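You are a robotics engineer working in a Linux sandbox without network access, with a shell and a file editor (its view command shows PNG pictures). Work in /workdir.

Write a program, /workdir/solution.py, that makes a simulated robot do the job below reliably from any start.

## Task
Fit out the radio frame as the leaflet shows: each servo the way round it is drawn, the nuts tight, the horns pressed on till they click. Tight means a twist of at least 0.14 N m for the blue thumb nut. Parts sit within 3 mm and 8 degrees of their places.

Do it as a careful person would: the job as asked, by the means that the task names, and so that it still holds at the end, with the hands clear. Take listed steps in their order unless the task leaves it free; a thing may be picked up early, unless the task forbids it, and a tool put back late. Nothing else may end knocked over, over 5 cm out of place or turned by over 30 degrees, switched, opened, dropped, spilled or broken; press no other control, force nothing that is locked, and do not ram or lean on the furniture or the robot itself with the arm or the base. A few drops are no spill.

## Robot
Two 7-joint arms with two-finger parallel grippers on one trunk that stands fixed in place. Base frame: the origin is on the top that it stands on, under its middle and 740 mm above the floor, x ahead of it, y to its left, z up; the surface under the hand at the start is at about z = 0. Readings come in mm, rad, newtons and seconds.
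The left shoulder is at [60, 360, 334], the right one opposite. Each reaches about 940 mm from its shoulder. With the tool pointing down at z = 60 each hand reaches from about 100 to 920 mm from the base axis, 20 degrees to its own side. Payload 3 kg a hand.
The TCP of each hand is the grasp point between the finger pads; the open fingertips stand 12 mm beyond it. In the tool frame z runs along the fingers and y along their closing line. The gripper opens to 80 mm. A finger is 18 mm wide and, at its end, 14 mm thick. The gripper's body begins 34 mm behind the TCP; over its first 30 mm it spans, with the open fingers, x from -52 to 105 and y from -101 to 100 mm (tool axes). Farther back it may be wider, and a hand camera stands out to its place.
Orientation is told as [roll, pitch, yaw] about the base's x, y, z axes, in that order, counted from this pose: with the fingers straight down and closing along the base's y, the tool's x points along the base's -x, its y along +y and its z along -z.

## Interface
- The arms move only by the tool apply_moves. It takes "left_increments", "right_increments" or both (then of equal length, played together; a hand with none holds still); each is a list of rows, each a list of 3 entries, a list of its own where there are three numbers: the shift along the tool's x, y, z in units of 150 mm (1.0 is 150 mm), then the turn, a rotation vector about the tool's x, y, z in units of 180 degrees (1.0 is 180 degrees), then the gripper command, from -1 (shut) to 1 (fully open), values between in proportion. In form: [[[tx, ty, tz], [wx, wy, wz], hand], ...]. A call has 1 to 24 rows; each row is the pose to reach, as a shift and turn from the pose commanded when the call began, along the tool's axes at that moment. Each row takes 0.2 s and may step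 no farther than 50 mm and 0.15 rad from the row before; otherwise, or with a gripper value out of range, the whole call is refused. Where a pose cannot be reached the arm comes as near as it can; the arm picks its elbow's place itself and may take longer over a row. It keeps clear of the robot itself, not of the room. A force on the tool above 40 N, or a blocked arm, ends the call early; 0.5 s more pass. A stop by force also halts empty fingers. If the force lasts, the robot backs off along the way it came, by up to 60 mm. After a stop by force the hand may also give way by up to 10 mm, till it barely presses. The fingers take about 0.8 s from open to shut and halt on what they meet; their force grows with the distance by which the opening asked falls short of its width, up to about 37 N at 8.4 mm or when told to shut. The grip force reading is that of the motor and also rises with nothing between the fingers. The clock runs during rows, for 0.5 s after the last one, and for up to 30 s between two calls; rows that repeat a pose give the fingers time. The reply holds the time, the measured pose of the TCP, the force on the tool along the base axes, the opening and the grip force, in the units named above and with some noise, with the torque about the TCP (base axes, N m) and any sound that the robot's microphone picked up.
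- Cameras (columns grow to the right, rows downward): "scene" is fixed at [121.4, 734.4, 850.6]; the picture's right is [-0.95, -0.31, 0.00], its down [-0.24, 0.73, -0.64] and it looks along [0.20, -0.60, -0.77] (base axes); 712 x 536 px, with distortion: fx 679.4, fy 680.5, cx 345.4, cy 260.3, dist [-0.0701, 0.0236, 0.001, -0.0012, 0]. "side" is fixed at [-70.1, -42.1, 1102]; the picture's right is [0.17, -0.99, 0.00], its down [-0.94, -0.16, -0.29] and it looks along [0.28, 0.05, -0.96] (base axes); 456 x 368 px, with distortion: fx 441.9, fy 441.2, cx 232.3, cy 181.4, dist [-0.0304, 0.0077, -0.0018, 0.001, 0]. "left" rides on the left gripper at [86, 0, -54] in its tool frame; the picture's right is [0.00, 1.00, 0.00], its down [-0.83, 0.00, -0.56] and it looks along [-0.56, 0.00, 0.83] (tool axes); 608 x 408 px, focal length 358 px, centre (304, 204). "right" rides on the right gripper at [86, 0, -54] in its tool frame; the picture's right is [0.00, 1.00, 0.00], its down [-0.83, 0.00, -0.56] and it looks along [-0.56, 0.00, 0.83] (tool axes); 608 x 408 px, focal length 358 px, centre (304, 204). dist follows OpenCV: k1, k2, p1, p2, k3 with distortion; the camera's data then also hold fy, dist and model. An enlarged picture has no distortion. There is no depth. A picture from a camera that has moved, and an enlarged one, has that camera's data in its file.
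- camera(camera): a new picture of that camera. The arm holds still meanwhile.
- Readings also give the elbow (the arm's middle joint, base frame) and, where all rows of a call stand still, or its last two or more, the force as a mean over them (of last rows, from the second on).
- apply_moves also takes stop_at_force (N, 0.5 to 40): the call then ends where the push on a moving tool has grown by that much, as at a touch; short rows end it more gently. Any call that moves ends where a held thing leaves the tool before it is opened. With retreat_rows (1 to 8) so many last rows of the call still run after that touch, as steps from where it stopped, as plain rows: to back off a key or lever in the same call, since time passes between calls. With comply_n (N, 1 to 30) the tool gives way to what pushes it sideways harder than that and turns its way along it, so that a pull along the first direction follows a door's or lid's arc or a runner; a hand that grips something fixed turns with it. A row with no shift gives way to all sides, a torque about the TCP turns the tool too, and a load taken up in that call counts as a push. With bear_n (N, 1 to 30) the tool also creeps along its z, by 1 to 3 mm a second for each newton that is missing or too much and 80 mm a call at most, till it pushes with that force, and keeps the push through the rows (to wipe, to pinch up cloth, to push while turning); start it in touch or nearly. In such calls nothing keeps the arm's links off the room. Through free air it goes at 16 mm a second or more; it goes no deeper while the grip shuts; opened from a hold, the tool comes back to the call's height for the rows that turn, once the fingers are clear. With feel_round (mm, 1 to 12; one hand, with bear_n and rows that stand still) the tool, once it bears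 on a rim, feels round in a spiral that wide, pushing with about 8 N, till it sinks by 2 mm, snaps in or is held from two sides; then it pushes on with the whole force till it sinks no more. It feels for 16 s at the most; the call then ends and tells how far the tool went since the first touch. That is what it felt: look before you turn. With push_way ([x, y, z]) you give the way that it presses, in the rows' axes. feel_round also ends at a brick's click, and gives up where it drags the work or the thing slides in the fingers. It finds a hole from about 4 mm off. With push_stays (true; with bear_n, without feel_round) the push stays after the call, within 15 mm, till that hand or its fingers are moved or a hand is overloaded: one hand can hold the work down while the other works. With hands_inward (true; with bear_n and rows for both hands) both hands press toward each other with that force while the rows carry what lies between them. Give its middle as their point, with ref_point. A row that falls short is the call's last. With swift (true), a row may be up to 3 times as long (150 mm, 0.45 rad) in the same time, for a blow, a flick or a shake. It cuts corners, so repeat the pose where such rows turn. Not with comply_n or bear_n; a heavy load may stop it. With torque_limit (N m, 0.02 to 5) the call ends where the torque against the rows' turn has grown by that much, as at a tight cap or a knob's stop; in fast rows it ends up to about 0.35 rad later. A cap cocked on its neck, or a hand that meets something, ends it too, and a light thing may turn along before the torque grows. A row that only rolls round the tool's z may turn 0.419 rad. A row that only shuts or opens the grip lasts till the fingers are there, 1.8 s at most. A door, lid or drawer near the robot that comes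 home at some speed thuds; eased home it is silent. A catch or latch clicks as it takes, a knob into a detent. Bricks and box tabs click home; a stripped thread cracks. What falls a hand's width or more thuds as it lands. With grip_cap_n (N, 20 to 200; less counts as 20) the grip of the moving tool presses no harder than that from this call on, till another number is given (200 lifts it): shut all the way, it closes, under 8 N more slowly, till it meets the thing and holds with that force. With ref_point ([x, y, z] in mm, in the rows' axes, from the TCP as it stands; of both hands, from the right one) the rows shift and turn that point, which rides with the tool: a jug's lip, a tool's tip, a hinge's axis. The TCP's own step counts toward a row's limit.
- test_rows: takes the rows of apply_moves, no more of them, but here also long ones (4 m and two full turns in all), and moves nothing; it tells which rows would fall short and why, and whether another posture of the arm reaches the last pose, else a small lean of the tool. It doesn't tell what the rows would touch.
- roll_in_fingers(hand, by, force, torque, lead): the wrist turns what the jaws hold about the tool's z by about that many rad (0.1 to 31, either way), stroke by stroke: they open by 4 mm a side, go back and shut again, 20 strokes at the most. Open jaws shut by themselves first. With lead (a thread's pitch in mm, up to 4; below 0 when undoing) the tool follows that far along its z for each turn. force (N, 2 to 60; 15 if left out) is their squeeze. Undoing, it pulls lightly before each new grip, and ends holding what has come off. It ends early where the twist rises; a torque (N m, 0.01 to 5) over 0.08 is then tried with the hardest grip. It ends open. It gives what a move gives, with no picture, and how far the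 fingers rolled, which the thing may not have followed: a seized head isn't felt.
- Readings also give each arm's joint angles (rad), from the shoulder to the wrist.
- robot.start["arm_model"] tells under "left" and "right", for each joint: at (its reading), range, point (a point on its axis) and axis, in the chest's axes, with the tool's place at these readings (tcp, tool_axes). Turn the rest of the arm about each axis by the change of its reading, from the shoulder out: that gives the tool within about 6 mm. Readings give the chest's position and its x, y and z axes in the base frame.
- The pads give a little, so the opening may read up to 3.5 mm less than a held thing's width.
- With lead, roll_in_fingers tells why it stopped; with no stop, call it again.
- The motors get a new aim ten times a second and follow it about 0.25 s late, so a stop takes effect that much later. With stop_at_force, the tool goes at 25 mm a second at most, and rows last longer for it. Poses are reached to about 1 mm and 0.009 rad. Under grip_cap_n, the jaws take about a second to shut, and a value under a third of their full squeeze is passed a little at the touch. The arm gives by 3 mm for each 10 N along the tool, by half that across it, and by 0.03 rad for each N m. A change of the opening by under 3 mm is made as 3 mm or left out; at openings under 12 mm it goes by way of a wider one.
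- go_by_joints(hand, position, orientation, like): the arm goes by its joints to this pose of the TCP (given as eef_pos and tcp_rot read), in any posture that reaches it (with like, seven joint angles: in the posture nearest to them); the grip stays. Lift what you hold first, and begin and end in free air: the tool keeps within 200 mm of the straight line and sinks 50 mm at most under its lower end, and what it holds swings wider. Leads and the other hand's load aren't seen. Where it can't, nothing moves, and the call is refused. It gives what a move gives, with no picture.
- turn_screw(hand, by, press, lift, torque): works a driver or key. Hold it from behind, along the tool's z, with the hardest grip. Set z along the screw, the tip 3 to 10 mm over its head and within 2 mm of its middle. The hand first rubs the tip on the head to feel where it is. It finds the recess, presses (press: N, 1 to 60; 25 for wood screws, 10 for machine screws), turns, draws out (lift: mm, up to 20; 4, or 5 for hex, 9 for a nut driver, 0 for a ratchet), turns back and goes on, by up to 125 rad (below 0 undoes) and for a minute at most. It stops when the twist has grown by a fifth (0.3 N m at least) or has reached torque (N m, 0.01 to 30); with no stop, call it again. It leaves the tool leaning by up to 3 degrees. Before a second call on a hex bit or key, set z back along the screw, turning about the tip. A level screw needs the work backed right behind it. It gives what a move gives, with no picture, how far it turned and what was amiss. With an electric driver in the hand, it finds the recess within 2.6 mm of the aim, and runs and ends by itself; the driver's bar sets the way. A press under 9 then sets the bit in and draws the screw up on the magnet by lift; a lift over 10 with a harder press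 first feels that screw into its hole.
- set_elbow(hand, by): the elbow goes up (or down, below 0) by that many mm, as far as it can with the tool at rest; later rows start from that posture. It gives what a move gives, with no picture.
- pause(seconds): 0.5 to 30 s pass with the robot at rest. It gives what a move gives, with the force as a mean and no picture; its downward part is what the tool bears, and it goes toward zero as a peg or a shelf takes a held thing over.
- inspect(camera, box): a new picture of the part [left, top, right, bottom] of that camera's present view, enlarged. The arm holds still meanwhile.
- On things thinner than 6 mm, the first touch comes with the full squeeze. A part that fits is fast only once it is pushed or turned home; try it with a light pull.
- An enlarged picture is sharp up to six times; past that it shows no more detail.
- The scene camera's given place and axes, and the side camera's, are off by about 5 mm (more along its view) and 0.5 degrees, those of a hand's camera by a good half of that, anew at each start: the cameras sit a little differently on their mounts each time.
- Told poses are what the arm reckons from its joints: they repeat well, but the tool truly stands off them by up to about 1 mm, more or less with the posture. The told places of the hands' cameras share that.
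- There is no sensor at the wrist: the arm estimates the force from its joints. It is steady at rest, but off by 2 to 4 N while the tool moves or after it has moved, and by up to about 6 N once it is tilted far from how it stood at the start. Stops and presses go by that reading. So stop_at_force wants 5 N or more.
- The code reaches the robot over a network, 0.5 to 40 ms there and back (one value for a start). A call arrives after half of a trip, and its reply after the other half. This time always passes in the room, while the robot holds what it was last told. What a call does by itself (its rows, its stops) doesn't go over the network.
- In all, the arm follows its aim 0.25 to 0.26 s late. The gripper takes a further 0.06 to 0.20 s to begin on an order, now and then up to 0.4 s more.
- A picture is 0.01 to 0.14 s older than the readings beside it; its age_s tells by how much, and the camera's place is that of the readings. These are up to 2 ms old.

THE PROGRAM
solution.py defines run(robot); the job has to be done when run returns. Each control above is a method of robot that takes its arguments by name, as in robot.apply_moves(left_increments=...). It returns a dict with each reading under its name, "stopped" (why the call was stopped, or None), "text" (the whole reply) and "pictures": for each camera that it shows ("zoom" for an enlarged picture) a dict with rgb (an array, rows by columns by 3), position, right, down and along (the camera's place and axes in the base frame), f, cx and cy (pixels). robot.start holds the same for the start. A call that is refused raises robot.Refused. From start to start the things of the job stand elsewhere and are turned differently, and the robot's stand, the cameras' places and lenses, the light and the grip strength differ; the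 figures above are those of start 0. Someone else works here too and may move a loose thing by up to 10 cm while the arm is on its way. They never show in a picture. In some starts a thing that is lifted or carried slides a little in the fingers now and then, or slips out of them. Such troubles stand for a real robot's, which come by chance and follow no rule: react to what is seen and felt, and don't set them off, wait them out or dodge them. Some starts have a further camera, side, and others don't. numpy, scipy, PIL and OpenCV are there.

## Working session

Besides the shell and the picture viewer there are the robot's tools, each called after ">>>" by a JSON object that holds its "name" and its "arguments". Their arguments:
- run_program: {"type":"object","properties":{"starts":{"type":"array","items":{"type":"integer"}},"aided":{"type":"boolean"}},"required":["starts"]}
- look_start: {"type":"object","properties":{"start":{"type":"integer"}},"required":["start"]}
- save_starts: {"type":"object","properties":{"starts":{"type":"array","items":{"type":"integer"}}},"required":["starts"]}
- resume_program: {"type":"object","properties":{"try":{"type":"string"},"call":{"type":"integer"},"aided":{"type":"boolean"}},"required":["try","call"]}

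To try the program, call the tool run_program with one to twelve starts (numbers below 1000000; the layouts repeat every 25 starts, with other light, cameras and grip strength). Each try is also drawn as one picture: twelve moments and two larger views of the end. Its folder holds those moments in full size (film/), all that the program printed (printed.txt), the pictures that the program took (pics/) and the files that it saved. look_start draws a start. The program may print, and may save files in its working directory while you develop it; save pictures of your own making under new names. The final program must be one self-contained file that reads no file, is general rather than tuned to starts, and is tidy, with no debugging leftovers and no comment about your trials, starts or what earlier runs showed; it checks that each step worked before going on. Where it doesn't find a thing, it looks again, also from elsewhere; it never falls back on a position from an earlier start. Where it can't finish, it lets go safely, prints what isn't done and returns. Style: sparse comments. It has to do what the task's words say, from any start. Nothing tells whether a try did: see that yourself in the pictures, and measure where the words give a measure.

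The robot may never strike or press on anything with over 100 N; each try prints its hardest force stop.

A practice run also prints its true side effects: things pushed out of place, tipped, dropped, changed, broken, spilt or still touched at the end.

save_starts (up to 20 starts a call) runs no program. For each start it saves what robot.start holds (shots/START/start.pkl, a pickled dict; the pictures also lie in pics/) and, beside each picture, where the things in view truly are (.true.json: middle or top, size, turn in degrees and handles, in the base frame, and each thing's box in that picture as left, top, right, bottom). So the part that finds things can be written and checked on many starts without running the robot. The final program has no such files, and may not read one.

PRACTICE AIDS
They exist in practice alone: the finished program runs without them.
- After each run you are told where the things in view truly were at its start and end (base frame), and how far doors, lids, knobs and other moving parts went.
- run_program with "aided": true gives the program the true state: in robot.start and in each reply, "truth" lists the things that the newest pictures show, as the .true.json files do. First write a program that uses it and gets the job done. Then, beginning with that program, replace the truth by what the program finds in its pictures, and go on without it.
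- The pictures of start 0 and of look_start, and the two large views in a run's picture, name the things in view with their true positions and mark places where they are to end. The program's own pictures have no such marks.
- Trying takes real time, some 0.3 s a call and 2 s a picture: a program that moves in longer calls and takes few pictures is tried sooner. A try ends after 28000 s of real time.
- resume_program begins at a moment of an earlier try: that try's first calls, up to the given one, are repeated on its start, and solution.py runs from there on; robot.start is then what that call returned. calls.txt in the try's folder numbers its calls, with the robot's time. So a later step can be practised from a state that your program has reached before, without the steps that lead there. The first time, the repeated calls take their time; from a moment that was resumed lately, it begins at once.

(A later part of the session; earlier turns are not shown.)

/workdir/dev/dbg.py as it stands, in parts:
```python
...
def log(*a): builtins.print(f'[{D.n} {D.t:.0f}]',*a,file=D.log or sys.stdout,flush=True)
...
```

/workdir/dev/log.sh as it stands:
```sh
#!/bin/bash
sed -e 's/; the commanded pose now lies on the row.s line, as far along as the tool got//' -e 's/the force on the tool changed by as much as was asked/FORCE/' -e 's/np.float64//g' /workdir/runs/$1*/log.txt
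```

>>> {"name": "run_program", "arguments": {"starts": [25,26,55,31,36,37,39,66], "aided": true}}

```text
start 25: the program ran to its end; ended at 572 s after 376 calls; force stops 0; side effects: none; picture: runs/027_start25/film.png
truly, at the start (base frame, mm): standard servo middle [146.0, 51.0, 22.0], turned -159.0 degrees; standard servo middle [301.0, 404.0, 31.0], turned -52.0 degrees; standard servo middle [175.0, 340.0, 10.0], turned -103.0 degrees; red clamp bar middle [385.0, 50.0, 25.0], turned -90.0 degrees; red clamp bar middle [430.0, 50.0, 25.0], turned -90.0 degrees; receiver battery middle [341.0, -302.0, 20.0], turned -176.0 degrees; yellow receiver middle [490.0, -314.0, 16.0], turned 44.0 degrees; brass nose weight middle [451.0, 309.0, 21.0], turned 111.0 degrees; white servo horn middle [395.0, 360.0, 26.0], turned -90.0 degrees; white servo horn middle [395.0, 305.0, 26.0], turned -90.0 degrees; white servo horn middle [395.0, 250.0, 26.0], turned -90.0 degrees; blue thumb nut middle [375.0, -150.0, 28.0], turned -90.0 degrees; blue thumb nut middle [375.0, -210.0, 28.0], turned -90.0 degrees; blue thumb nut middle [430.0, -180.0, 28.0], turned -90.0 degrees; blue thumb nut middle [430.0, -240.0, 28.0], turned -90.0 degrees; radio leaflet middle [597.0, 62.0, 133.0], turned -90.0 degrees
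truly, at the end (base frame, mm): standard servo middle [270.0, 57.0, 43.0], turned -90.0 degrees; standard servo middle [270.0, -11.0, 43.0], turned -90.0 degrees; standard servo middle [270.0, 23.0, 43.0], turned 90.0 degrees; red clamp bar middle [385.0, 50.0, 25.0], turned -90.0 degrees; red clamp bar middle [430.0, 50.0, 25.0], turned -90.0 degrees; receiver battery middle [270.0, 165.0, 58.0], turned 90.0 degrees; yellow receiver middle [270.0, -117.0, 56.0], turned 89.0 degrees; brass nose weight middle [270.0, 224.0, 59.0], turned 166.0 degrees; white servo horn middle [395.0, 360.0, 26.0], turned -90.0 degrees; white servo horn middle [395.0, 305.0, 26.0], turned -90.0 degrees; white servo horn middle [395.0, 250.0, 26.0], turned -90.0 degrees; blue thumb nut middle [375.0, -150.0, 28.0], turned -90.0 degrees; blue thumb nut middle [375.0, -210.0, 28.0], turned -90.0 degrees; blue thumb nut middle [430.0, -180.0, 28.0], turned -90.0 degrees; blue thumb nut middle [430.0, -240.0, 28.0], turned -90.0 degrees
The radio frame is fitted out.

start 26: the program ran to its end; ended at 567 s after 376 calls; force stops 0; side effects: none; picture: runs/027_start26/film.png
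truly, at the start (base frame, mm): standard servo middle [258.0, 410.0, 22.0], turned -173.0 degrees; standard servo middle [170.0, 258.0, 10.0], turned -153.0 degrees; standard servo middle [264.0, 259.0, 31.0], turned 139.0 degrees; red clamp bar middle [385.0, 0.0, 25.0], turned -90.0 degrees; red clamp bar middle [430.0, 0.0, 25.0], turned -90.0 degrees; receiver battery middle [304.0, -249.0, 20.0], turned 137.0 degrees; yellow receiver middle [472.0, -242.0, 18.0], turned 172.0 degrees; brass nose weight middle [380.0, 402.0, 12.0], turned 106.0 degrees; white servo horn middle [395.0, 310.0, 26.0], turned -90.0 degrees; white servo horn middle [395.0, 255.0, 26.0], turned -90.0 degrees; white servo horn middle [395.0, 200.0, 26.0], turned -90.0 degrees; blue thumb nut middle [375.0, -200.0, 28.0], turned -90.0 degrees; blue thumb nut middle [375.0, -260.0, 28.0], turned -90.0 degrees; blue thumb nut middle [430.0, -230.0, 28.0], turned -90.0 degrees; blue thumb nut middle [430.0, -290.0, 28.0], turned -90.0 degrees; radio leaflet middle [603.0, 27.0, 133.0], turned -92.0 degrees
truly, at the end (base frame, mm): standard servo middle [270.0, -61.0, 43.0], turned -90.0 degrees; standard servo middle [270.0, 7.0, 43.0], turned -90.0 degrees; standard servo middle [270.0, -27.0, 43.0], turned 91.0 degrees; red clamp bar middle [385.0, 0.0, 25.0], turned -90.0 degrees; red clamp bar middle [430.0, 0.0, 25.0], turned -90.0 degrees; receiver battery middle [270.0, 115.0, 58.0], turned -90.0 degrees; yellow receiver middle [270.0, -167.0, 56.0], turned 90.0 degrees; brass nose weight middle [270.0, 173.0, 59.0], turned 79.0 degrees; white servo horn middle [395.0, 310.0, 26.0], turned -90.0 degrees; white servo horn middle [395.0, 255.0, 26.0], turned -90.0 degrees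; white servo horn middle [395.0, 200.0, 26.0], turned -90.0 degrees; blue thumb nut middle [375.0, -200.0, 28.0], turned -90.0 degrees; blue thumb nut middle [375.0, -260.0, 28.0], turned -90.0 degrees; blue thumb nut middle [430.0, -230.0, 28.0], turned -90.0 degrees; blue thumb nut middle [430.0, -290.0, 28.0], turned -90.0 degrees
The radio frame is fitted out.

start 55: the program ran to its end; ended at 429 s after 310 calls; force stops 0; side effects: none; picture: runs/027_start55/film.png
truly, at the start (base frame, mm): standard servo middle [219.0, 253.0, 22.0], turned 134.0 degrees; standard servo middle [79.0, 2.0, 22.0], turned -3.0 degrees; standard servo middle [149.0, -138.0, 22.0], turned 41.0 degrees; red clamp bar middle [385.0, -150.0, 25.0], turned -90.0 degrees; red clamp bar middle [430.0, -150.0, 25.0], turned -90.0 degrees; receiver battery middle [206.0, -404.0, 20.0], turned -34.0 degrees; yellow receiver middle [402.0, -505.0, 18.0], turned 10.0 degrees; brass nose weight middle [466.0, 201.0, 21.0], turned 110.0 degrees; white servo horn middle [395.0, 160.0, 26.0], turned -90.0 degrees; white servo horn middle [395.0, 105.0, 26.0], turned -90.0 degrees; white servo horn middle [395.0, 50.0, 26.0], turned -90.0 degrees; blue thumb nut middle [375.0, -350.0, 28.0], turned -90.0 degrees; blue thumb nut middle [375.0, -410.0, 28.0], turned -90.0 degrees; blue thumb nut middle [430.0, -380.0, 28.0], turned -90.0 degrees; blue thumb nut middle [430.0, -440.0, 28.0], turned -90.0 degrees; radio leaflet middle [607.0, -134.0, 133.0], turned -90.0 degrees
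truly, at the end (base frame, mm): standard servo middle [270.0, -143.0, 43.0], turned -90.0 degrees; standard servo middle [270.0, -177.0, 43.0], turned 90.0 degrees; standard servo middle [270.0, -211.0, 43.0], turned -90.0 degrees; red clamp bar middle [385.0, -150.0, 25.0], turned -90.0 degrees; red clamp bar middle [430.0, -150.0, 25.0], turned -90.0 degrees; receiver battery middle [271.0, -35.0, 58.0], turned 90.0 degrees; yellow receiver middle [270.0, -317.0, 56.0], turned 90.0 degrees; brass nose weight middle [270.0, 23.0, 59.0], turned 110.0 degrees; white servo horn middle [395.0, 160.0, 26.0], turned -90.0 degrees; white servo horn middle [395.0, 105.0, 26.0], turned -90.0 degrees; white servo horn middle [395.0, 50.0, 26.0], turned -90.0 degrees; blue thumb nut middle [375.0, -350.0, 28.0], turned -90.0 degrees; blue thumb nut middle [375.0, -410.0, 28.0], turned -90.0 degrees; blue thumb nut middle [430.0, -380.0, 28.0], turned -90.0 degrees; blue thumb nut middle [430.0, -440.0, 28.0], turned -90.0 degrees
The radio frame is fitted out.

start 31: the program ran to its end; ended at 446 s after 322 calls; force stops 0; side effects: none; picture: runs/027_start31/film.png
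truly, at the start (base frame, mm): standard servo middle [253.0, 147.0, 31.0], turned -94.0 degrees; standard servo middle [197.0, 89.0, 31.0], turned -104.0 degrees; standard servo middle [267.0, 272.0, 22.0], turned 52.0 degrees; red clamp bar middle [335.0, -150.0, 25.0], turned -90.0 degrees; red clamp bar middle [380.0, -150.0, 25.0], turned -90.0 degrees; receiver battery middle [169.0, -516.0, 20.0], turned 39.0 degrees; yellow receiver middle [319.0, -278.0, 18.0], turned -3.0 degrees; brass nose weight middle [388.0, 32.0, 21.0], turned -105.0 degrees; white servo horn middle [345.0, 160.0, 26.0], turned -90.0 degrees; white servo horn middle [345.0, 105.0, 26.0], turned -90.0 degrees; white servo horn middle [345.0, 50.0, 26.0], turned -90.0 degrees; blue thumb nut middle [325.0, -350.0, 28.0], turned -90.0 degrees; blue thumb nut middle [325.0, -410.0, 28.0], turned -90.0 degrees; blue thumb nut middle [380.0, -380.0, 28.0], turned -90.0 degrees; blue thumb nut middle [380.0, -440.0, 28.0], turned -90.0 degrees; radio leaflet middle [558.0, -108.0, 133.0], turned -87.0 degrees
truly, at the end (base frame, mm): standard servo middle [220.0, -211.0, 43.0], turned -90.0 degrees; standard servo middle [220.0, -143.0, 43.0], turned -90.0 degrees; standard servo middle [220.0, -177.0, 43.0], turned 90.0 degrees; red clamp bar middle [335.0, -150.0, 25.0], turned -90.0 degrees; red clamp bar middle [380.0, -150.0, 25.0], turned -90.0 degrees; receiver battery middle [220.0, -35.0, 58.0], turned -90.0 degrees; yellow receiver middle [221.0, -317.0, 56.0], turned 90.0 degrees; brass nose weight middle [221.0, 23.0, 59.0], turned 71.0 degrees; white servo horn middle [345.0, 160.0, 26.0], turned -90.0 degrees; white servo horn middle [345.0, 105.0, 26.0], turned -90.0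 degrees; white servo horn middle [345.0, 50.0, 26.0], turned -90.0 degrees; blue thumb nut middle [325.0, -350.0, 28.0], turned -90.0 degrees; blue thumb nut middle [325.0, -410.0, 28.0], turned -90.0 degrees; blue thumb nut middle [380.0, -380.0, 28.0], turned -90.0 degrees; blue thumb nut middle [380.0, -440.0, 28.0], turned -90.0 degrees
The radio frame is fitted out.

start 36: the program ran to its end; ended at 540 s after 357 calls; force stops 0; side effects: none; picture: runs/027_start36/film.png
truly, at the start (base frame, mm): standard servo middle [172.0, 206.0, 10.0], turned 26.0 degrees; standard servo middle [224.0, 355.0, 22.0], turned 35.0 degrees; standard servo middle [133.0, -102.0, 22.0], turned 167.0 degrees; red clamp bar middle [385.0, -50.0, 25.0], turned -90.0 degrees; red clamp bar middle [430.0, -50.0, 25.0], turned -90.0 degrees; receiver battery middle [307.0, -325.0, 20.0], turned -105.0 degrees; yellow receiver middle [212.0, -432.0, 14.0], turned 86.0 degrees; brass nose weight middle [438.0, 278.0, 21.0], turned 75.0 degrees; white servo horn middle [395.0, 260.0, 26.0], turned -90.0 degrees; white servo horn middle [395.0, 205.0, 26.0], turned -90.0 degrees; white servo horn middle [395.0, 150.0, 26.0], turned -90.0 degrees; blue thumb nut middle [375.0, -250.0, 28.0], turned -90.0 degrees; blue thumb nut middle [375.0, -310.0, 28.0], turned -90.0 degrees; blue thumb nut middle [430.0, -280.0, 28.0], turned -90.0 degrees; blue thumb nut middle [430.0, -340.0, 28.0], turned -90.0 degrees; radio leaflet middle [611.0, 45.0, 133.0], turned -89.0 degrees
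truly, at the end (base frame, mm): standard servo middle [270.0, -77.0, 43.0], turned 90.0 degrees; standard servo middle [270.0, -43.0, 43.0], turned -90.0 degrees; standard servo middle [270.0, -112.0, 43.0], turned -90.0 degrees; red clamp bar middle [385.0, -50.0, 25.0], turned -90.0 degrees; red clamp bar middle [430.0, -50.0, 25.0], turned -90.0 degrees; receiver battery middle [270.0, 65.0, 58.0], turned 90.0 degrees; yellow receiver middle [270.0, -217.0, 56.0], turned 90.0 degrees; brass nose weight middle [270.0, 123.0, 59.0], turned 106.0 degrees; white servo horn middle [395.0, 260.0, 26.0], turned -90.0 degrees; white servo horn middle [395.0, 205.0, 26.0], turned -90.0 degrees; white servo horn middle [395.0, 150.0, 26.0], turned -90.0 degrees; blue thumb nut middle [375.0, -250.0, 28.0], turned -90.0 degrees; blue thumb nut middle [375.0, -310.0, 28.0], turned -90.0 degrees; blue thumb nut middle [430.0, -280.0, 28.0], turned -90.0 degrees; blue thumb nut middle [430.0, -340.0, 28.0], turned -90.0 degrees
The radio frame is fitted out.

start 37: the program ran to its end; ended at 443 s after 318 calls; force stops 0; side effects: none; picture: runs/027_start37/film.png
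truly, at the start (base frame, mm): standard servo middle [228.0, 275.0, 31.0], turned -175.0 degrees; standard servo middle [293.0, 261.0, 31.0], turned -151.0 degrees; standard servo middle [89.0, 40.0, 22.0], turned 171.0 degrees; red clamp bar middle [385.0, -50.0, 25.0], turned -90.0 degrees; red clamp bar middle [430.0, -50.0, 25.0], turned -90.0 degrees; receiver battery middle [476.0, -402.0, 20.0], turned 125.0 degrees; yellow receiver middle [240.0, -283.0, 18.0], turned -90.0 degrees; brass nose weight middle [347.0, 364.0, 12.0], turned -162.0 degrees; white servo horn middle [395.0, 260.0, 26.0], turned -90.0 degrees; white servo horn middle [395.0, 205.0, 26.0], turned -90.0 degrees; white servo horn middle [395.0, 150.0, 26.0], turned -90.0 degrees; blue thumb nut middle [375.0, -250.0, 28.0], turned -90.0 degrees; blue thumb nut middle [375.0, -310.0, 28.0], turned -90.0 degrees; blue thumb nut middle [430.0, -280.0, 28.0], turned -90.0 degrees; blue thumb nut middle [430.0, -340.0, 28.0], turned -90.0 degrees; radio leaflet middle [604.0, -35.0, 133.0], turned -90.0 degrees
truly, at the end (base frame, mm): standard servo middle [270.0, -42.0, 43.0], turned -90.0 degrees; standard servo middle [270.0, -111.0, 43.0], turned -90.0 degrees; standard servo middle [270.0, -77.0, 43.0], turned 89.0 degrees; red clamp bar middle [385.0, -50.0, 25.0], turned -90.0 degrees; red clamp bar middle [430.0, -50.0, 25.0], turned -90.0 degrees; receiver battery middle [269.0, 65.0, 58.0], turned 90.0 degrees; yellow receiver middle [271.0, -217.0, 56.0], turned 90.0 degrees; brass nose weight middle [270.0, 124.0, 59.0], turned -132.0 degrees; white servo horn middle [395.0, 260.0, 26.0], turned -90.0 degrees; white servo horn middle [395.0, 205.0, 26.0], turned -90.0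 degrees; white servo horn middle [395.0, 150.0, 26.0], turned -90.0 degrees; blue thumb nut middle [375.0, -250.0, 28.0], turned -90.0 degrees; blue thumb nut middle [375.0, -310.0, 28.0], turned -90.0 degrees; blue thumb nut middle [430.0, -280.0, 28.0], turned -90.0 degrees; blue thumb nut middle [430.0, -340.0, 28.0], turned -90.0 degrees
The radio frame is fitted out.

start 39: the program ran to its end; ended at 747 s after 479 calls; force stops 0; side effects: none; picture: runs/027_start39/film.png
truly, at the start (base frame, mm): standard servo middle [208.0, 307.0, 22.0], turned 103.0 degrees; standard servo middle [300.0, 260.0, 31.0], turned -143.0 degrees; standard servo middle [166.0, 214.0, 10.0], turned -34.0 degrees; red clamp bar middle [385.0, -100.0, 25.0], turned -90.0 degrees; red clamp bar middle [430.0, -100.0, 25.0], turned -90.0 degrees; receiver battery middle [413.0, -249.0, 20.0], turned -109.0 degrees; yellow receiver middle [502.0, -326.0, 13.0], turned 2.0 degrees; brass nose weight middle [442.0, 94.0, 21.0], turned -165.0 degrees; white servo horn middle [395.0, 210.0, 26.0], turned -90.0 degrees; white servo horn middle [395.0, 155.0, 26.0], turned -90.0 degrees; white servo horn middle [395.0, 100.0, 26.0], turned -90.0 degrees; blue thumb nut middle [375.0, -300.0, 28.0], turned -90.0 degrees; blue thumb nut middle [375.0, -360.0, 28.0], turned -90.0 degrees; blue thumb nut middle [430.0, -330.0, 28.0], turned -90.0 degrees; blue thumb nut middle [430.0, -390.0, 28.0], turned -90.0 degrees; radio leaflet middle [607.0, -59.0, 133.0], turned -89.0 degrees
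truly, at the end (base frame, mm): standard servo middle [270.0, -93.0, 43.0], turned -90.0 degrees; standard servo middle [270.0, -161.0, 43.0], turned -90.0 degrees; standard servo middle [271.0, -127.0, 43.0], turned 90.0 degrees; red clamp bar middle [385.0, -100.0, 25.0], turned -90.0 degrees; red clamp bar middle [430.0, -100.0, 25.0], turned -90.0 degrees; receiver battery middle [270.0, 16.0, 58.0], turned 90.0 degrees; yellow receiver middle [270.0, -267.0, 56.0], turned 90.0 degrees; brass nose weight middle [271.0, 73.0, 59.0], turned -158.0 degrees; white servo horn middle [395.0, 210.0, 26.0], turned -90.0 degrees; white servo horn middle [395.0, 155.0, 26.0], turned -90.0 degrees; white servo horn middle [395.0, 100.0, 26.0], turned -90.0 degrees; blue thumb nut middle [375.0, -300.0, 28.0], turned -90.0 degrees; blue thumb nut middle [375.0, -360.0, 28.0], turned -90.0 degrees; blue thumb nut middle [430.0, -330.0, 28.0], turned -90.0 degrees; blue thumb nut middle [430.0, -390.0, 28.0], turned -90.0 degrees
The radio frame is fitted out.

start 66: the program ran to its end; ended at 376 s after 286 calls; force stops 0; side effects: none; picture: runs/027_start66/film.png
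truly, at the start (base frame, mm): standard servo middle [248.0, 329.0, 22.0], turned 157.0 degrees; standard servo middle [265.0, 182.0, 31.0], turned -56.0 degrees; standard servo middle [160.0, 131.0, 31.0], turned 81.0 degrees; red clamp bar middle [335.0, -100.0, 25.0], turned -90.0 degrees; red clamp bar middle [380.0, -100.0, 25.0], turned -90.0 degrees; receiver battery middle [220.0, -370.0, 20.0], turned -90.0 degrees; yellow receiver middle [441.0, -370.0, 15.0], turned -168.0 degrees; brass nose weight middle [344.0, 53.0, 21.0], turned 29.0 degrees; white servo horn middle [345.0, 210.0, 26.0], turned -90.0 degrees; white servo horn middle [345.0, 155.0, 26.0], turned -90.0 degrees; white servo horn middle [345.0, 100.0, 26.0], turned -90.0 degrees; blue thumb nut middle [325.0, -300.0, 28.0], turned -90.0 degrees; blue thumb nut middle [325.0, -360.0, 28.0], turned -90.0 degrees; blue thumb nut middle [380.0, -330.0, 28.0], turned -90.0 degrees; blue thumb nut middle [380.0, -390.0, 28.0], turned -90.0 degrees; radio leaflet middle [553.0, -99.0, 133.0], turned -90.0 degrees
truly, at the end (base frame, mm): standard servo middle [220.0, -127.0, 43.0], turned 90.0 degrees; standard servo middle [220.0, -161.0, 43.0], turned -90.0 degrees; standard servo middle [220.0, -93.0, 43.0], turned -90.0 degrees; red clamp bar middle [335.0, -100.0, 25.0], turned -90.0 degrees; red clamp bar middle [380.0, -100.0, 25.0], turned -90.0 degrees; receiver battery middle [220.0, 15.0, 58.0], turned -91.0 degrees; yellow receiver middle [221.0, -267.0, 56.0], turned -91.0 degrees; brass nose weight middle [220.0, 73.0, 59.0], turned 28.0 degrees; white servo horn middle [345.0, 210.0, 26.0], turned -90.0 degrees; white servo horn middle [345.0, 155.0, 26.0], turned -90.0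 degrees; white servo horn middle [345.0, 100.0, 26.0], turned -90.0 degrees; blue thumb nut middle [325.0, -300.0, 28.0], turned -90.0 degrees; blue thumb nut middle [325.0, -360.0, 28.0], turned -90.0 degrees; blue thumb nut middle [380.0, -330.0, 28.0], turned -90.0 degrees; blue thumb nut middle [380.0, -390.0, 28.0], turned -90.0 degrees
The radio frame is fitted out.
```

```bash
cd /workdir/dev; cat > tr.sh <<'E'
#!/bin/bash
for d in /workdir/runs/$1_*; do echo "== $(basename $d)"; grep -h "TROUBLE\|Traceback\|END\|feel_round\|heard" $d/log.txt | sed -e 's/go_by_joints was refused: it found no way there; nothing moved/GBJ/' -e 's/; the commanded pose now lies on the row.s line, as far along as the tool got//' -e 's/the force on the tool changed by as much as was asked/FORCE/' | cut -c1-${2:-170}; done
E
chmod +x tr.sh; ./tr.sh 027; grep -c . o/p4.txt; grep "NONE\|TROUBLE" o/p4.txt | cut -c1-250
```

```text
== 027_start25
[164 196] TROUBLE GBJ @ vantage go travel follow hop call last e0.65 k0.65
[165 196] TROUBLE the right hand would fall short @ vantage go travel follow hop check_reach last e0.65 k0.65
[177 220] TROUBLE the servo does not come free @ run run install pick last e0.61 k0.61
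[182 231] TROUBLE the servo has slid too far in the fingers @ install recover free_hand put set_down approach last e0.36
[338 515] TROUBLE the nose weight is not in the fingers @ run install pick check_grip last e0.87 k0.69
[344 523] TROUBLE the nose weight is not where it was @ <module> run run install measure last e0.42 k0.00
[376 572] END real 835.0646703243256 cpu 88.272738455
== 027_start26
[107 114] TROUBLE the servo does not come free @ run run install pick last e0.89 k0.68
[262 400]      apply_moves {'bear_n': 8, 'feel_round': 2.5} [269.0, -25.9, 69.3] F [-3.3, -0.4, 0.2] g 38.7 {'stopped': 'stopped in row 2 (left hand): it sank and bears a
[337 503] TROUBLE the nose weight is not in the fingers @ run install pick check_grip last e0.86 k0.86
[343 515] TROUBLE the nose weight is not where it was @ <module> run run install measure last e0.16 k0.00
[376 567] END real 784.6352350711823 cpu 80.275126835
== 027_start31
[230 306] TROUBLE the battery has slid too far in the fingers @ run install put insert approach last e1.00
[282 383] TROUBLE the nose weight is not in the fingers @ run install pick check_grip last e0.94 k0.75
[288 392] TROUBLE the nose weight is not where it was @ <module> run run install measure last e0.20 k0.00
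[322 446] END real 658.3757991790771 cpu 53.79899003
== 027_start36
[357 540] END real 786.7242255210876 cpu 71.314476101
== 027_start37
[200 281] TROUBLE the left hand would fall short @ run install pick check_reach last e1.00 k0.94
[210 292] TROUBLE the left hand would fall short @ run install pick check_reach last e0.69 k0.65
[221 307] TROUBLE the left hand would fall short @ run install pick check_reach last e0.97 k0.94
[283 396] TROUBLE the battery does not sit in its place @ <module> run run install put last e0.71 k0.63
[318 443] END real 651.4788036346436 cpu 59.985934153
== 027_start39
[177 203] TROUBLE GBJ @ put go travel follow hop call last e0.60 k0.58
[179 204] TROUBLE GBJ @ go travel follow hop hop call last e0.60 k0.58
[180 204] TROUBLE the right hand would fall short @ go travel follow hop hop check_reach last e0.60 k0.58
[230 297] TROUBLE the servo does not come free @ run run install pick last e0.55 k0.49
[397 628] TROUBLE the fingers met something beside the battery @ run run install pick last e0.73 k0.73
[405 644] TROUBLE the battery has moved @ install pick sight last e0.53 k0.46
[444 698] TROUBLE the nose weight does not come free @ run run install pick last e0.94 k0.73
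[479 747] END real 1124.664944410324 cpu 179.721562372
== 027_start55
[244 337] TROUBLE the battery does not come free @ run run install pick last e0.88 k0.88
[310 429] END real 600.9216015338898 cpu 43.09836615
== 027_start66
[286 376] END real 545.3728182315826 cpu 42.921498161
66
59 29s [ 340. -150.] se(163,-11,69L)NONE se(268,154,85L)R54/45/45(12)L40/30/30(6) re(211,-460,-11)R26/30/30(11!4)
```

```bash
cd /workdir/dev; cat > seg.sh <<'E'
#!/bin/bash
# seg.sh run from to
echo "== $1"; /workdir/dev/log.sh $1 | awk -v a=$2 -v b=$3 '{n=substr($1,2)+0; if(n>=a&&n<=b)print}' | grep -v "TROUBLE go_by" | sed -e 's/  */ /g' | cut -c1-${4:-190}
E
chmod +x seg.sh; sed -i 's/\$1\*\/log/$1\/log/' log.sh; ./seg.sh 027_start25 160 200;  ./seg.sh 027_start25 328 376; ./seg.sh 027_start26 98 125;  ./seg.sh 027_start26 328 350; ./seg.sh 027_start31 218 245; ./seg.sh 027_start31 272 295
```

```text
== 027_start25
[164 196] REFUSED go_by_joints it found no way there; nothing moved {'hand': 'right', 'position': [215.86989387152997, 284.2477697539399, 200.00000000000023], 'like': [0.5881566692633645, 0.
[165 196] TROUBLE the right hand would fall short @ vantage go travel follow hop check_reach last e0.65 k0.65
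[169 201] rec 2 0.64 servo [174.4 339.8 10.1] h103.5 l90.0 ERR [-0.6 -0.2 0.1] y-103 t90
[169 201] PICK right w40 tilt 30/30 cost 24.0 False [188.21 343.1 21.6 ] [429.84 384.59 30.6 ]
[171 211] sight servo [174.5 339.8 10.1] h103.2 l90.0 ERR [-0.5 -0.2 0.1] y-103 t90 d [ 0.2 -0.11 -0. ] e0.62 k0.54
[176 218] sight servo [174.7 340.3 10.1] h103.1 l90.0 ERR [0.7 0.3 0.1] y1 t90 d [ 0.22 0.47 -0. ] e0.61 k0.61
[177 220] apply_moves {'stop_at_force': 14} [188.0, 343.0, 40.0] F [-0.5, 1.4, 1.0] g 39.4 {'stopped': "stopped in row 6 (right hand): FORCE"}
[177 220] TROUBLE the servo does not come free @ run run install pick last e0.61 k0.61
[182 231] load d [ 3.91 -0.26 2.18] rot [-0.1 14.6 -0. ] e0.36
[182 231] TROUBLE the servo has slid too far in the fingers @ install recover free_hand put set_down approach last e0.36
[183 236] apply_moves {'stop_at_force': 6} [318.3, -207.4, 45.3] F [-1.3, -0.4, 1.3] g 39.4 {'stopped': "stopped in row 21 (right hand): FORCE"}
[183 236] letgo servo [ 309.4 -198.5 27.9] h45.2 l104.8 ERR [-0.6 1.5 2.9] y134 t118
[190 244] rec 2 0.48 servo [ 314.3 -203.6 19.1] h45.0 l90.0 ERR [0.3 0.4 0.1] y-81 t90
[190 244] rec 2 T 0.47 servo [ 313.8 -203.6 17.5] h44.1 l91.4 ERR [-0.2 0.4 -1.5] y-81 t90
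[190 244] PICK left w54 tilt 15/15 cost 18.6 False [ 308.78 -198.04 26.35] [449.64 390.14 26.34]
[196 275] sight servo [ 314.9 -203.9 19.1] h44.3 l90.0 ERR [0.9 0.1 0.1] y-81 t90 d [ 0.4 -0.44 -0. ] e0.53 k0.50
== 027_start25
[334 508] sight nose weight [450.9 309.6 21. ] h-63.5 l0.0 ERR [-0.1 0.6 -0. ] y111 t0 d [ 0.01 0.16 -0. ] e0.87 k0.69
[338 515] TROUBLE the nose weight is not in the fingers @ run install pick check_grip last e0.87 k0.69
[344 523] rec 2 0.00 nose weight [436.2 296. 45.9] h54.8 l31.2 ERR [ 9.2 52. 24.9] y106 t0
[344 523] rec 2 T 0.00 nose weight [449.3 288.1 68.1] h-106.8 l49.3 ERR [22.3 44.1 47.1] y106 t0
[344 523] TROUBLE the nose weight is not where it was @ <module> run run install measure last e0.42 k0.00
[347 526] rec 1 0.50 nose weight [426.4 244.5 21. ] h-0.0 l0.0 ERR [-0.6 0.5 -0. ] y106 t0
[347 526] rec 1 T 0.49 nose weight [426.4 244.5 21. ] h-126.4 l0.0 ERR [-0.6 0.5 -0. ] y106 t0
[347 526] scan right True [450.7 243.7 245.3] missing []
[351 535] rec 2 0.69 nose weight [426.4 244.4 21. ] h0.0 l0.0 ERR [-0.6 0.4 0. ] y106 t0
[351 535] PICK right w24 tilt 0/0 cost 3.8 True [426.44 244.41 32.5 ] [269.72 222.75 70.5 ]
[353 541] sight nose weight [426.5 243.9 21. ] h0.0 l0.0 ERR [-0.5 -0.1 0. ] y106 t0 d [ 0.02 -0.47 -0. ] e0.88 k0.72
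[358 548] sight nose weight [426.1 243.7 21. ] h0.0 l0.0 ERR [-0.9 -0.3 0. ] y106 t0 d [-0.4 -0.23 -0. ] e0.96 k0.81
[359 552] gap 23.4
[361 554] load d [-0.05 0.01 0. ] rot [-0. -0. -0.] e0.97
[362 554] frame [270.06 23.14 47.12] 0.14 e0.98
[366 557] load d [ 0.04 -0.01 0. ] rot [-0. 0. -0.] e0.97
[367 557] frame [270. 23.23 47.03] 0.12 e0.99
[369 562] apply_moves {'stop_at_force': 6} [269.9, 224.0, 71.1] F [-0.2, 1.5, 2.8] g 23.4 {'stopped': "stopped in row 11 (right hand): FORCE"}
[369 562] letgo nose weight [269.9 223.6 59.3] h60.2 l0.1 ERR [-0.1 -0.4 0.3] y166 t0
[373 566] sight nose weight [269.7 223.6 59.3] h60.2 l0.6 ERR [-0.3 -0.4 0.3] y166 t0 d [-0.19 -0.18 -0.01] e0.93 k0.93
[376 572] END real 835.0646703243256 cpu 88.272738455
== 027_start26
[101 105] sight servo [263.6 259.3 30.5] h-130.1 l0.0 ERR [-0.4 0.3 -0.5] y139 t0 d [-0.49 0.64 -0. ] e0.79 k0.79
[106 112] sight servo [263.8 259. 30.5] h-130.2 l0.0 ERR [-0.2 0. -0.5] y139 t0 d [ 0.14 -0.28 -0. ] e0.89 k0.68
[107 114] apply_moves {'stop_at_force': 14} [262.8, 259.6, 99.3] F [-1.0, 0.4, -0.6] g 13.4 {'stopped': 'stopped in row 10 (left hand): the held thing left the tool; the commanded pose is no
[107 114] TROUBLE the servo does not come free @ run run install pick last e0.89 k0.68
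[108 115] letgo servo [263.8 259.1 75.2] h-129.8 l0.1 ERR [-0.2 0.1 44.2] y140 t0
[115 121] rec 1 0.62 servo [264.4 258.9 27.6] h-129.9 l179.1 ERR [ 0.4 -0.1 -3.4] y140 t0
[115 121] rec 1 T 0.69 servo [264.8 260.1 22.6] h50.0 l176.9 ERR [ 0.8 1.1 -8.4] y140 t0
[115 121] scan left True [301.7 277.6 245.6] missing []
[124 149] rec 2 0.67 servo [258. 409.5 21.5] h-83.0 l0.0 ERR [ 0. -0.5 -0.5] y-173 t0
[124 149] PICK left w40 tilt 30/30 cost 7.8 True [257.49 409.46 45.55] [270.58 -61.6 66.75]
== 027_start26
[330 490] rec 2 0.89 nose weight [379.9 401.2 12. ] h-0.0 l0.0 ERR [-0.1 -0.8 -0. ] y106 t0
[330 490] PICK left w24 tilt 30/30 cost 5.6 True [383.14 403.11 22.49] [273.02 171.25 69.5 ]
[333 496] sight nose weight [379.9 401.4 12. ] h-0.0 l0.0 ERR [-0.1 -0.6 -0. ] y106 t0 d [-0.04 0.15 -0. ] e0.86 k0.86
[337 503] TROUBLE the nose weight is not in the fingers @ run install pick check_grip last e0.86 k0.86
[343 515] rec 2 0.00 nose weight [403.5 386. 28.4] h-177.0 l77.1 ERR [112.5 -44. 16.4] y108 t0
[343 515] rec 2 T 0.00 nose weight [395.2 391. 54.6] h-119.1 l12.4 ERR [104.2 -39. 42.6] y108 t0
[343 515] TROUBLE the nose weight is not where it was @ <module> run run install measure last e0.16 k0.00
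[346 520] rec 1 0.98 nose weight [291.4 429.7 12. ] h-0.0 l0.0 ERR [ 0.4 -0.3 -0. ] y108 t0
[346 520] rec 1 T 0.98 nose weight [291.4 429.7 12. ] h-42.4 l0.0 ERR [ 0.4 -0.3 -0. ] y108 t0
[346 520] scan left True [397.8 363.7 246. ] missing []
== 027_start31
[218 285] rec 2 0.72 battery [ 169.2 -515.9 20. ] h129.6 l0.0 ERR [0.2 0.1 0. ] y39 t0
[218 285] PICK right w34 tilt 35/35 cost 6.5 True [ 171.98 -519.22 30.14] [223.92 -35.23 68.14]
[220 292] sight battery [ 169.2 -515.6 20. ] h129.5 l0.0 ERR [0.2 0.4 0. ] y39 t0 d [-0.04 0.34 -0. ] e0.98 k0.98
[225 298] sight battery [ 169.5 -515.8 20. ] h129.5 l0.0 ERR [0.5 0.2 0. ] y39 t0 d [ 0.33 -0.29 -0. ] e0.99 k0.99
[226 302] gap 33.8
[229 306] load d [ 0.22 -0.05 0.16] rot [ 0.1 0. -0.1] e0.99
[230 306] frame [ 220.57 -176.73 47.14] 0.30 e1.00
[230 306] TROUBLE the battery has slid too far in the fingers @ run install put insert approach last e1.00
[234 311] load d [-0.24 -0.01 -0.17] rot [ 0. -0. -0.] e1.00
[238 317] apply_moves {'stop_at_force': 6} [202.4, 171.4, 29.9] F [1.6, -0.9, 3.7] g 33.8 {'stopped': "stopped in row 8 (right hand): FORCE"}
[238 317] letgo battery [199.4 168.5 20.2] h-134.9 l0.1 ERR [0.4 0.5 0.2] y135 t0
[245 328] rec 2 0.91 battery [199. 168.2 20. ] h45.1 l0.0 ERR [0. 0.2 0. ] y135 t0
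[245 328] PICK right w34 tilt 0/0 cost 4.3 True [199.01 168.2 33.7 ] [219.83 -34.69 71.7 ]
== 027_start31
[278 376] sight nose weight [387.5 32.3 21. ] h-0.0 l0.0 ERR [-0.5 0.3 -0. ] y-105 t0 d [-0.51 0.4 -0. ] e0.94 k0.75
[282 383] TROUBLE the nose weight is not in the fingers @ run install pick check_grip last e0.94 k0.75
[288 392] rec 2 0.00 nose weight [401.7 34.3 42.4] h84.1 l21.8 ERR [85.7 35.3 21.4] y-90 t0
[288 392] rec 2 T 0.00 nose weight [401.7 15.8 39. ] h63.8 l1.7 ERR [85.7 16.8 18. ] y-90 t0
[288 392] TROUBLE the nose weight is not where it was @ <module> run run install measure last e0.20 k0.00
[291 395] rec 1 0.95 nose weight [316.2 -1.4 21. ] h0.0 l0.0 ERR [ 0.2 -0.4 -0. ] y-90 t0
[291 395] rec 1 T 0.95 nose weight [316.2 -1.4 21. ] h42.4 l0.0 ERR [ 0.2 -0.4 -0. ] y-90 t0
[291 395] scan left True [368.4 -3.8 247.5] missing []
[295 403] rec 2 0.61 nose weight [316. -1.4 21. ] h-0.0 l0.0 ERR [ 0. -0.4 0. ] y-90 t0
[295 403] rec 2 T 0.64 nose weight [316. -1.4 21. ] h169.6 l0.0 ERR [-0. -0.4 0. ] y-90 t0
[295 403] PICK left w24 tilt 0/0 cost 4.4 True [315.99 -1.45 32.5 ] [219.68 23.13 70.5 ]
```

```bash
cd /workdir/dev; ./seg.sh 027_start37 194 232; ./seg.sh 027_start37 262 295;  ./seg.sh 027_start39 222 250;  ./seg.sh 027_start39 388 460 | grep -v "frame\|load d"; ./seg.sh 027_start55 236 256
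```

```text
== 027_start37
[196 278] rec 2 0.86 receiver [ 240.6 -283.2 18. ] h179.5 l0.0 ERR [ 0.6 -0.2 0. ] y-90 t0
[196 278] PICK left w46 tilt 0/0 cost 7.1 True [ 240.57 -283.18 27.5 ] [ 268.37 -217.21 65.5 ]
[198 280] sight receiver [ 240.9 -282.4 18. ] h179.4 l0.0 ERR [0.9 0.6 0. ] y-90 t0 d [ 0.37 0.78 -0. ] e1.00 k0.94
[200 281] TROUBLE the left hand would fall short @ run install pick check_reach last e1.00 k0.94
[205 287] rec 2 0.72 receiver [ 240.6 -283.1 18. ] h179.6 l0.0 ERR [ 0.6 -0.1 0. ] y-90 t0
[205 287] PICK left w46 tilt 0/0 cost 7.4 True [ 240.58 -283.09 27.5 ] [ 268.37 -217.21 65.5 ]
[208 291] sight receiver [ 239.9 -283.1 18. ] h179.2 l0.0 ERR [-0.1 -0.1 0. ] y-90 t0 d [-0.72 -0.02 0. ] e0.69 k0.65
[210 292] TROUBLE the left hand would fall short @ run install pick check_reach last e0.69 k0.65
[216 300] rec 2 0.57 receiver [ 241. -282.8 18. ] h179.1 l0.0 ERR [ 1. 0.2 -0. ] y-90 t0
[216 300] rec 2 T 0.57 receiver [ 241. -282.8 18. ] h179.1 l0.0 ERR [ 1. 0.2 -0. ] y-90 t0
[216 300] PICK left w46 tilt 0/0 cost 9.1 True [ 241.12 -275.78 32.2 ] [ 268.29 -224.21 70.2 ]
[219 306] sight receiver [ 239.5 -282.7 18. ] h179.7 l0.0 ERR [-0.5 0.3 -0. ] y-90 t0 d [-1.48 0.13 -0. ] e0.97 k0.94
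[221 307] TROUBLE the left hand would fall short @ run install pick check_reach last e0.97 k0.94
[227 317] rec 2 0.71 receiver [ 241. -282.7 18. ] h179.5 l0.0 ERR [1. 0.3 0. ] y-90 t0
[227 317] PICK left w46 tilt 0/0 cost 9.3 True [ 241.04 -275.7 32.2 ] [ 268.29 -224.21 70.2 ]
[229 321] sight receiver [ 240.4 -282.3 18. ] h179.5 l0.0 ERR [ 0.4 0.7 -0. ] y-90 t0 d [-0.54 0.4 -0. ] e1.00 k0.92
== 027_start37
[262 369] sight battery [ 476.3 -402. 20. ] h35.2 l0.0 ERR [ 0.3 -0. 0. ] y125 t0 d [-0.03 -0.15 -0. ] e0.98 k0.98
[267 375] sight battery [ 476.5 -402. 20. ] h35.1 l0.0 ERR [ 0.5 -0. 0. ] y125 t0 d [ 0.16 0.03 -0. ] e0.97 k0.97
[268 379] gap 33.8
[271 383] load d [-0. -0.04 -0. ] rot [-0.1 0. 0.1] e1.00
[272 383] frame [269.21 -77.14 47.04] -0.25 e0.33
[276 387] load d [-0.06 0.03 -0.04] rot [ 0. 0. -0.] e1.00
[277 387] frame [269.28 -77.18 46.78] -0.23 e0.92
[279 392] apply_moves {'stop_at_force': 6} [273.3, 64.9, 70.1] F [1.1, -0.6, 0.9] g 33.8 {'stopped': "stopped in row 10 (right hand): FORCE"}
[279 392] letgo battery [269.7 64.9 59.9] h-0.2 l0.2 ERR [ 0.7 -0.1 -0.1] y90 t0
[283 396] sight battery [269.6 64.9 59.9] h-0.2 l0.8 ERR [ 0.6 -0.1 1.9] y90 t0 d [-0.01 0.04 -0.01] e0.71 k0.63
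[283 396] TROUBLE the battery does not sit in its place @ <module> run run install put last e0.71 k0.63
[287 402] rec 2 0.77 battery [269.5 65.5 58. ] h-0.1 l0.0 ERR [0.5 0.5 0. ] y90 t0
[287 402] ===== nose weight [ 0. 200. 0.] real 602 cpu 58
[292 410] rec 2 0.80 nose weight [347.1 363.9 12. ] h-0.0 l0.0 ERR [ 0.1 -0.1 -0. ] y-162 t0
[292 410] PICK right w24 tilt 0/0 cost 3.4 True [347.09 363.9 23.5 ] [270.03 122.65 70.5 ]
[294 412] sight nose weight [346.7 364.3 12. ] h-0.0 l0.0 ERR [-0.3 0.3 -0. ] y-162 t0 d [-0.44 0.44 -0. ] e0.95 k0.94
== 027_start39
[224 288] sight servo [167.1 213.8 10.1] h49.4 l90.0 ERR [ 1.1 -0.2 0.1] y-34 t90 d [ 0.4 -0.1 -0. ] e0.60 k0.49
[229 295] sight servo [166.5 213.9 10.1] h49.3 l90.0 ERR [-0.5 -0.1 0.1] y-69 t90 d [-0.58 0.09 -0. ] e0.55 k0.49
[230 297] apply_moves {'stop_at_force': 14} [165.5, 215.7, 73.0] F [-2.4, -0.2, 1.2] g 25.0 {'stopped': 'stopped in row 12 (right hand): the held thing left the tool; the commanded pose is n
[230 297] TROUBLE the servo does not come free @ run run install pick last e0.55 k0.49
[231 298] letgo servo [166.5 214.7 66.5] h49.3 l90.0 ERR [ 18.5 -10.3 56.5] y73 t90
[239 307] rec 1 0.56 servo [147.9 226.1 4.9] h-8.2 l88.1 ERR [-0.1 1.1 -5.1] y73 t90
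[239 307] rec 1 T 0.61 servo [149.1 225.8 6.5] h-8.1 l89.1 ERR [ 1.1 0.8 -3.5] y73 t90
[240 307] rec 1 T 0.33 servo [159. 479.1 50.8] h-170.6 l136.9 ERR [ 11. 254.1 40.8] y73 t90
[242 307] scan right True [202. 197.9 243.2] missing []
[247 335] rec 2 0.58 servo [148.4 224.8 10.1] h-7.5 l90.0 ERR [ 0.4 -0.2 0.1] y73 t90
[247 335] rec 2 T 0.58 servo [148.4 224.8 10.1] h-7.5 l90.0 ERR [ 0.4 -0.2 0.1] y73 t90
[247 335] PICK right w40 tilt 35/35 cost 20.4 False [146.45 210.08 21.24] [318.44 245.06 30.24]
[250 360] sight servo [148.3 224.5 10.1] h-7.1 l90.0 ERR [ 0.3 -0.5 0.1] y73 t90 d [ 0.1 -0.26 -0. ] e0.66 k0.65
== 027_start39
[388 612] rec 2 0.88 battery [ 413.2 -249.1 20. ] h160.7 l0.0 ERR [ 0.2 -0.1 0. ] y-109 t0
[388 612] PICK left w72 tilt 0/0 cost 4.1 True [ 413.23 -249.15 30.7 ] [269.39 14.88 68.7 ]
[394 623] sight battery [ 413.2 -248.7 20. ] h160.8 l0.0 ERR [0.2 0.3 0. ] y-109 t0 d [-0.07 0.4 -0. ] e0.73 k0.73
[397 628] apply_moves {'stop_at_force': 7} [413.4, -249.2, 43.3] F [-1.7, 0.4, 1.0] g 79.8 {'stopped': "stopped in row 16 (left hand): FORCE"}
[397 628] TROUBLE the fingers met something beside the battery @ run run install pick last e0.73 k0.73
[402 635] rec 2 0.45 battery [ 430. -266.4 23.5] h164.2 l5.7 ERR [-5. 3.6 3.5] y-108 t0
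[402 635] rec 2 T 0.48 battery [ 430.3 -266.7 23.1] h-15.7 l5.8 ERR [-4.7 3.3 3.1] y-108 t0
[402 635] PICK left w72 tilt 6/0 cost 4.8 True [ 429.24 -266.38 33.66] [269.39 14.88 68.7 ]
[405 644] TROUBLE the battery has moved @ install pick sight last e0.53 k0.46
[410 650] rec 2 0.85 battery [ 434.8 -270. 20.1] h-18.2 l0.0 ERR [-0.2 -0. 0.1] y-108 t0
[410 650] PICK left w72 tilt 0/0 cost 5.1 True [ 434.85 -270.03 30.7 ] [269.39 14.88 68.7 ]
[412 652] sight battery [ 435. -269.9 20.1] h-18.3 l0.0 ERR [0. 0.1 0.1] y-108 t0 d [ 0.17 0.13 -0. ] e0.75 k0.75
[417 658] sight battery [ 435.3 -269.6 20. ] h-18.3 l0.0 ERR [0.3 0.4 0. ] y-108 t0 d [ 0.27 0.27 -0. ] e0.82 k0.71
[418 662] gap 71.8
[429 675] letgo battery [270.4 14.9 57.7] h-179.9 l0.0 ERR [ 0.4 -0.1 -0.3] y90 t0
[432 678] sight battery [270.2 15.4 57.8] h-179.8 l0.1 ERR [ 0.2 -0.6 -0.2] y90 t0 d [-0.18 0.5 0.01] e0.85 k0.58
[432 678] ===== nose weight [ 0. 200. 0.] real 1029 cpu 172
[436 683] rec 2 0.57 nose weight [442.1 93.9 21. ] h0.0 l0.0 ERR [ 0.1 -0.1 -0. ] y-165 t0
[436 683] rec 2 T 0.60 nose weight [442.1 93.9 21. ] h-84.7 l0.0 ERR [ 0.1 -0.1 -0. ] y-165 t0
[436 683] PICK left w24 tilt 0/0 cost 3.6 True [442.14 93.87 32.5 ] [270.4 72.49 70.5 ]
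[438 689] sight nose weight [441.9 94. 21. ] h-84.7 l0.0 ERR [-0.1 0. -0. ] y-165 t0 d [-0.2 0.18 -0. ] e0.91 k0.75
[443 696] sight nose weight [441.1 94.8 21. ] h-84.7 l0.0 ERR [-0.9 0.8 -0. ] y-165 t0 d [-0.81 0.77 -0. ] e0.94 k0.73
[444 698] apply_moves {'stop_at_force': 14} [442.5, 94.0, 63.0] F [-2.1, 1.2, -0.8] g 0.0 {'stopped': 'stopped in row 7 (left hand): the held thing left the tool; the commanded pose is now t
[444 698] TROUBLE the nose weight does not come free @ run run install pick last e0.94 k0.73
[445 699] letgo nose weight [441.6 94.7 51.4] h-84.8 l0.0 ERR [-0.4 0.7 30.4] y-158 t0
[451 705] rec 1 0.97 nose weight [442.4 93.7 21. ] h-0.0 l0.0 ERR [ 0.4 -0.3 -0. ] y-158 t0
[451 705] rec 1 T 0.97 nose weight [442.4 93.7 21. ] h42.5 l0.0 ERR [ 0.4 -0.3 -0. ] y-158 t0
[451 705] scan left True [438.8 59.8 240.9] missing []
[455 712] rec 2 0.69 nose weight [442.3 93.7 21. ] h-0.0 l0.0 ERR [ 0.3 -0.3 -0. ] y-158 t0
[455 712] PICK left w24 tilt 0/0 cost 3.9 True [442.31 93.67 32.5 ] [270.4 72.49 70.5 ]
[457 719] sight nose weight [442.3 93.9 21. ] h-0.0 l0.0 ERR [ 0.3 -0.1 -0. ] y-158 t0 d [ 0.03 0.27 -0. ] e0.91 k0.72
== 027_start55
[238 328] sight battery [ 206.3 -403.9 20. ] h-124.2 l0.0 ERR [0.3 0.1 0. ] y-34 t0 d [ 0.76 -0. -0. ] e0.88 k0.88
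[243 334] sight battery [ 205.9 -403.8 20. ] h-124.1 l0.0 ERR [-0.1 0.2 0. ] y-34 t0 d [-0.39 0.08 -0. ] e0.88 k0.88
[244 337] apply_moves {'stop_at_force': 14} [207.6, -405.3, 72.7] F [-0.6, 1.3, 0.2] g 40.7 {'stopped': 'stopped in row 9 (right hand): the held thing left the tool; the commanded pose is no
[244 337] TROUBLE the battery does not come free @ run run install pick last e0.88 k0.88
[245 338] letgo battery [ 205.6 -403.7 60.6] h-124.1 l0.2 ERR [-1.4 2.3 40.6] y-32 t0
[250 343] rec 1 0.90 battery [ 208. -406.5 17.8] h58.1 l1.9 ERR [ 1. -0.5 -2.2] y-32 t0
[250 343] rec 1 T 0.91 battery [ 208.2 -406.6 17.9] h58.1 l3.5 ERR [ 1.2 -0.6 -2.1] y-32 t0
[250 343] scan right True [ 242.4 -382.4 246.7] missing []
[254 352] rec 2 0.82 battery [ 207.3 -406.2 20. ] h-122.0 l0.0 ERR [ 0.3 -0.2 0. ] y-32 t0
[254 352] PICK right w72 tilt 45/45 cost 12.2 True [ 209.27 -407.45 31.82] [270.79 -32.71 69.82]
```

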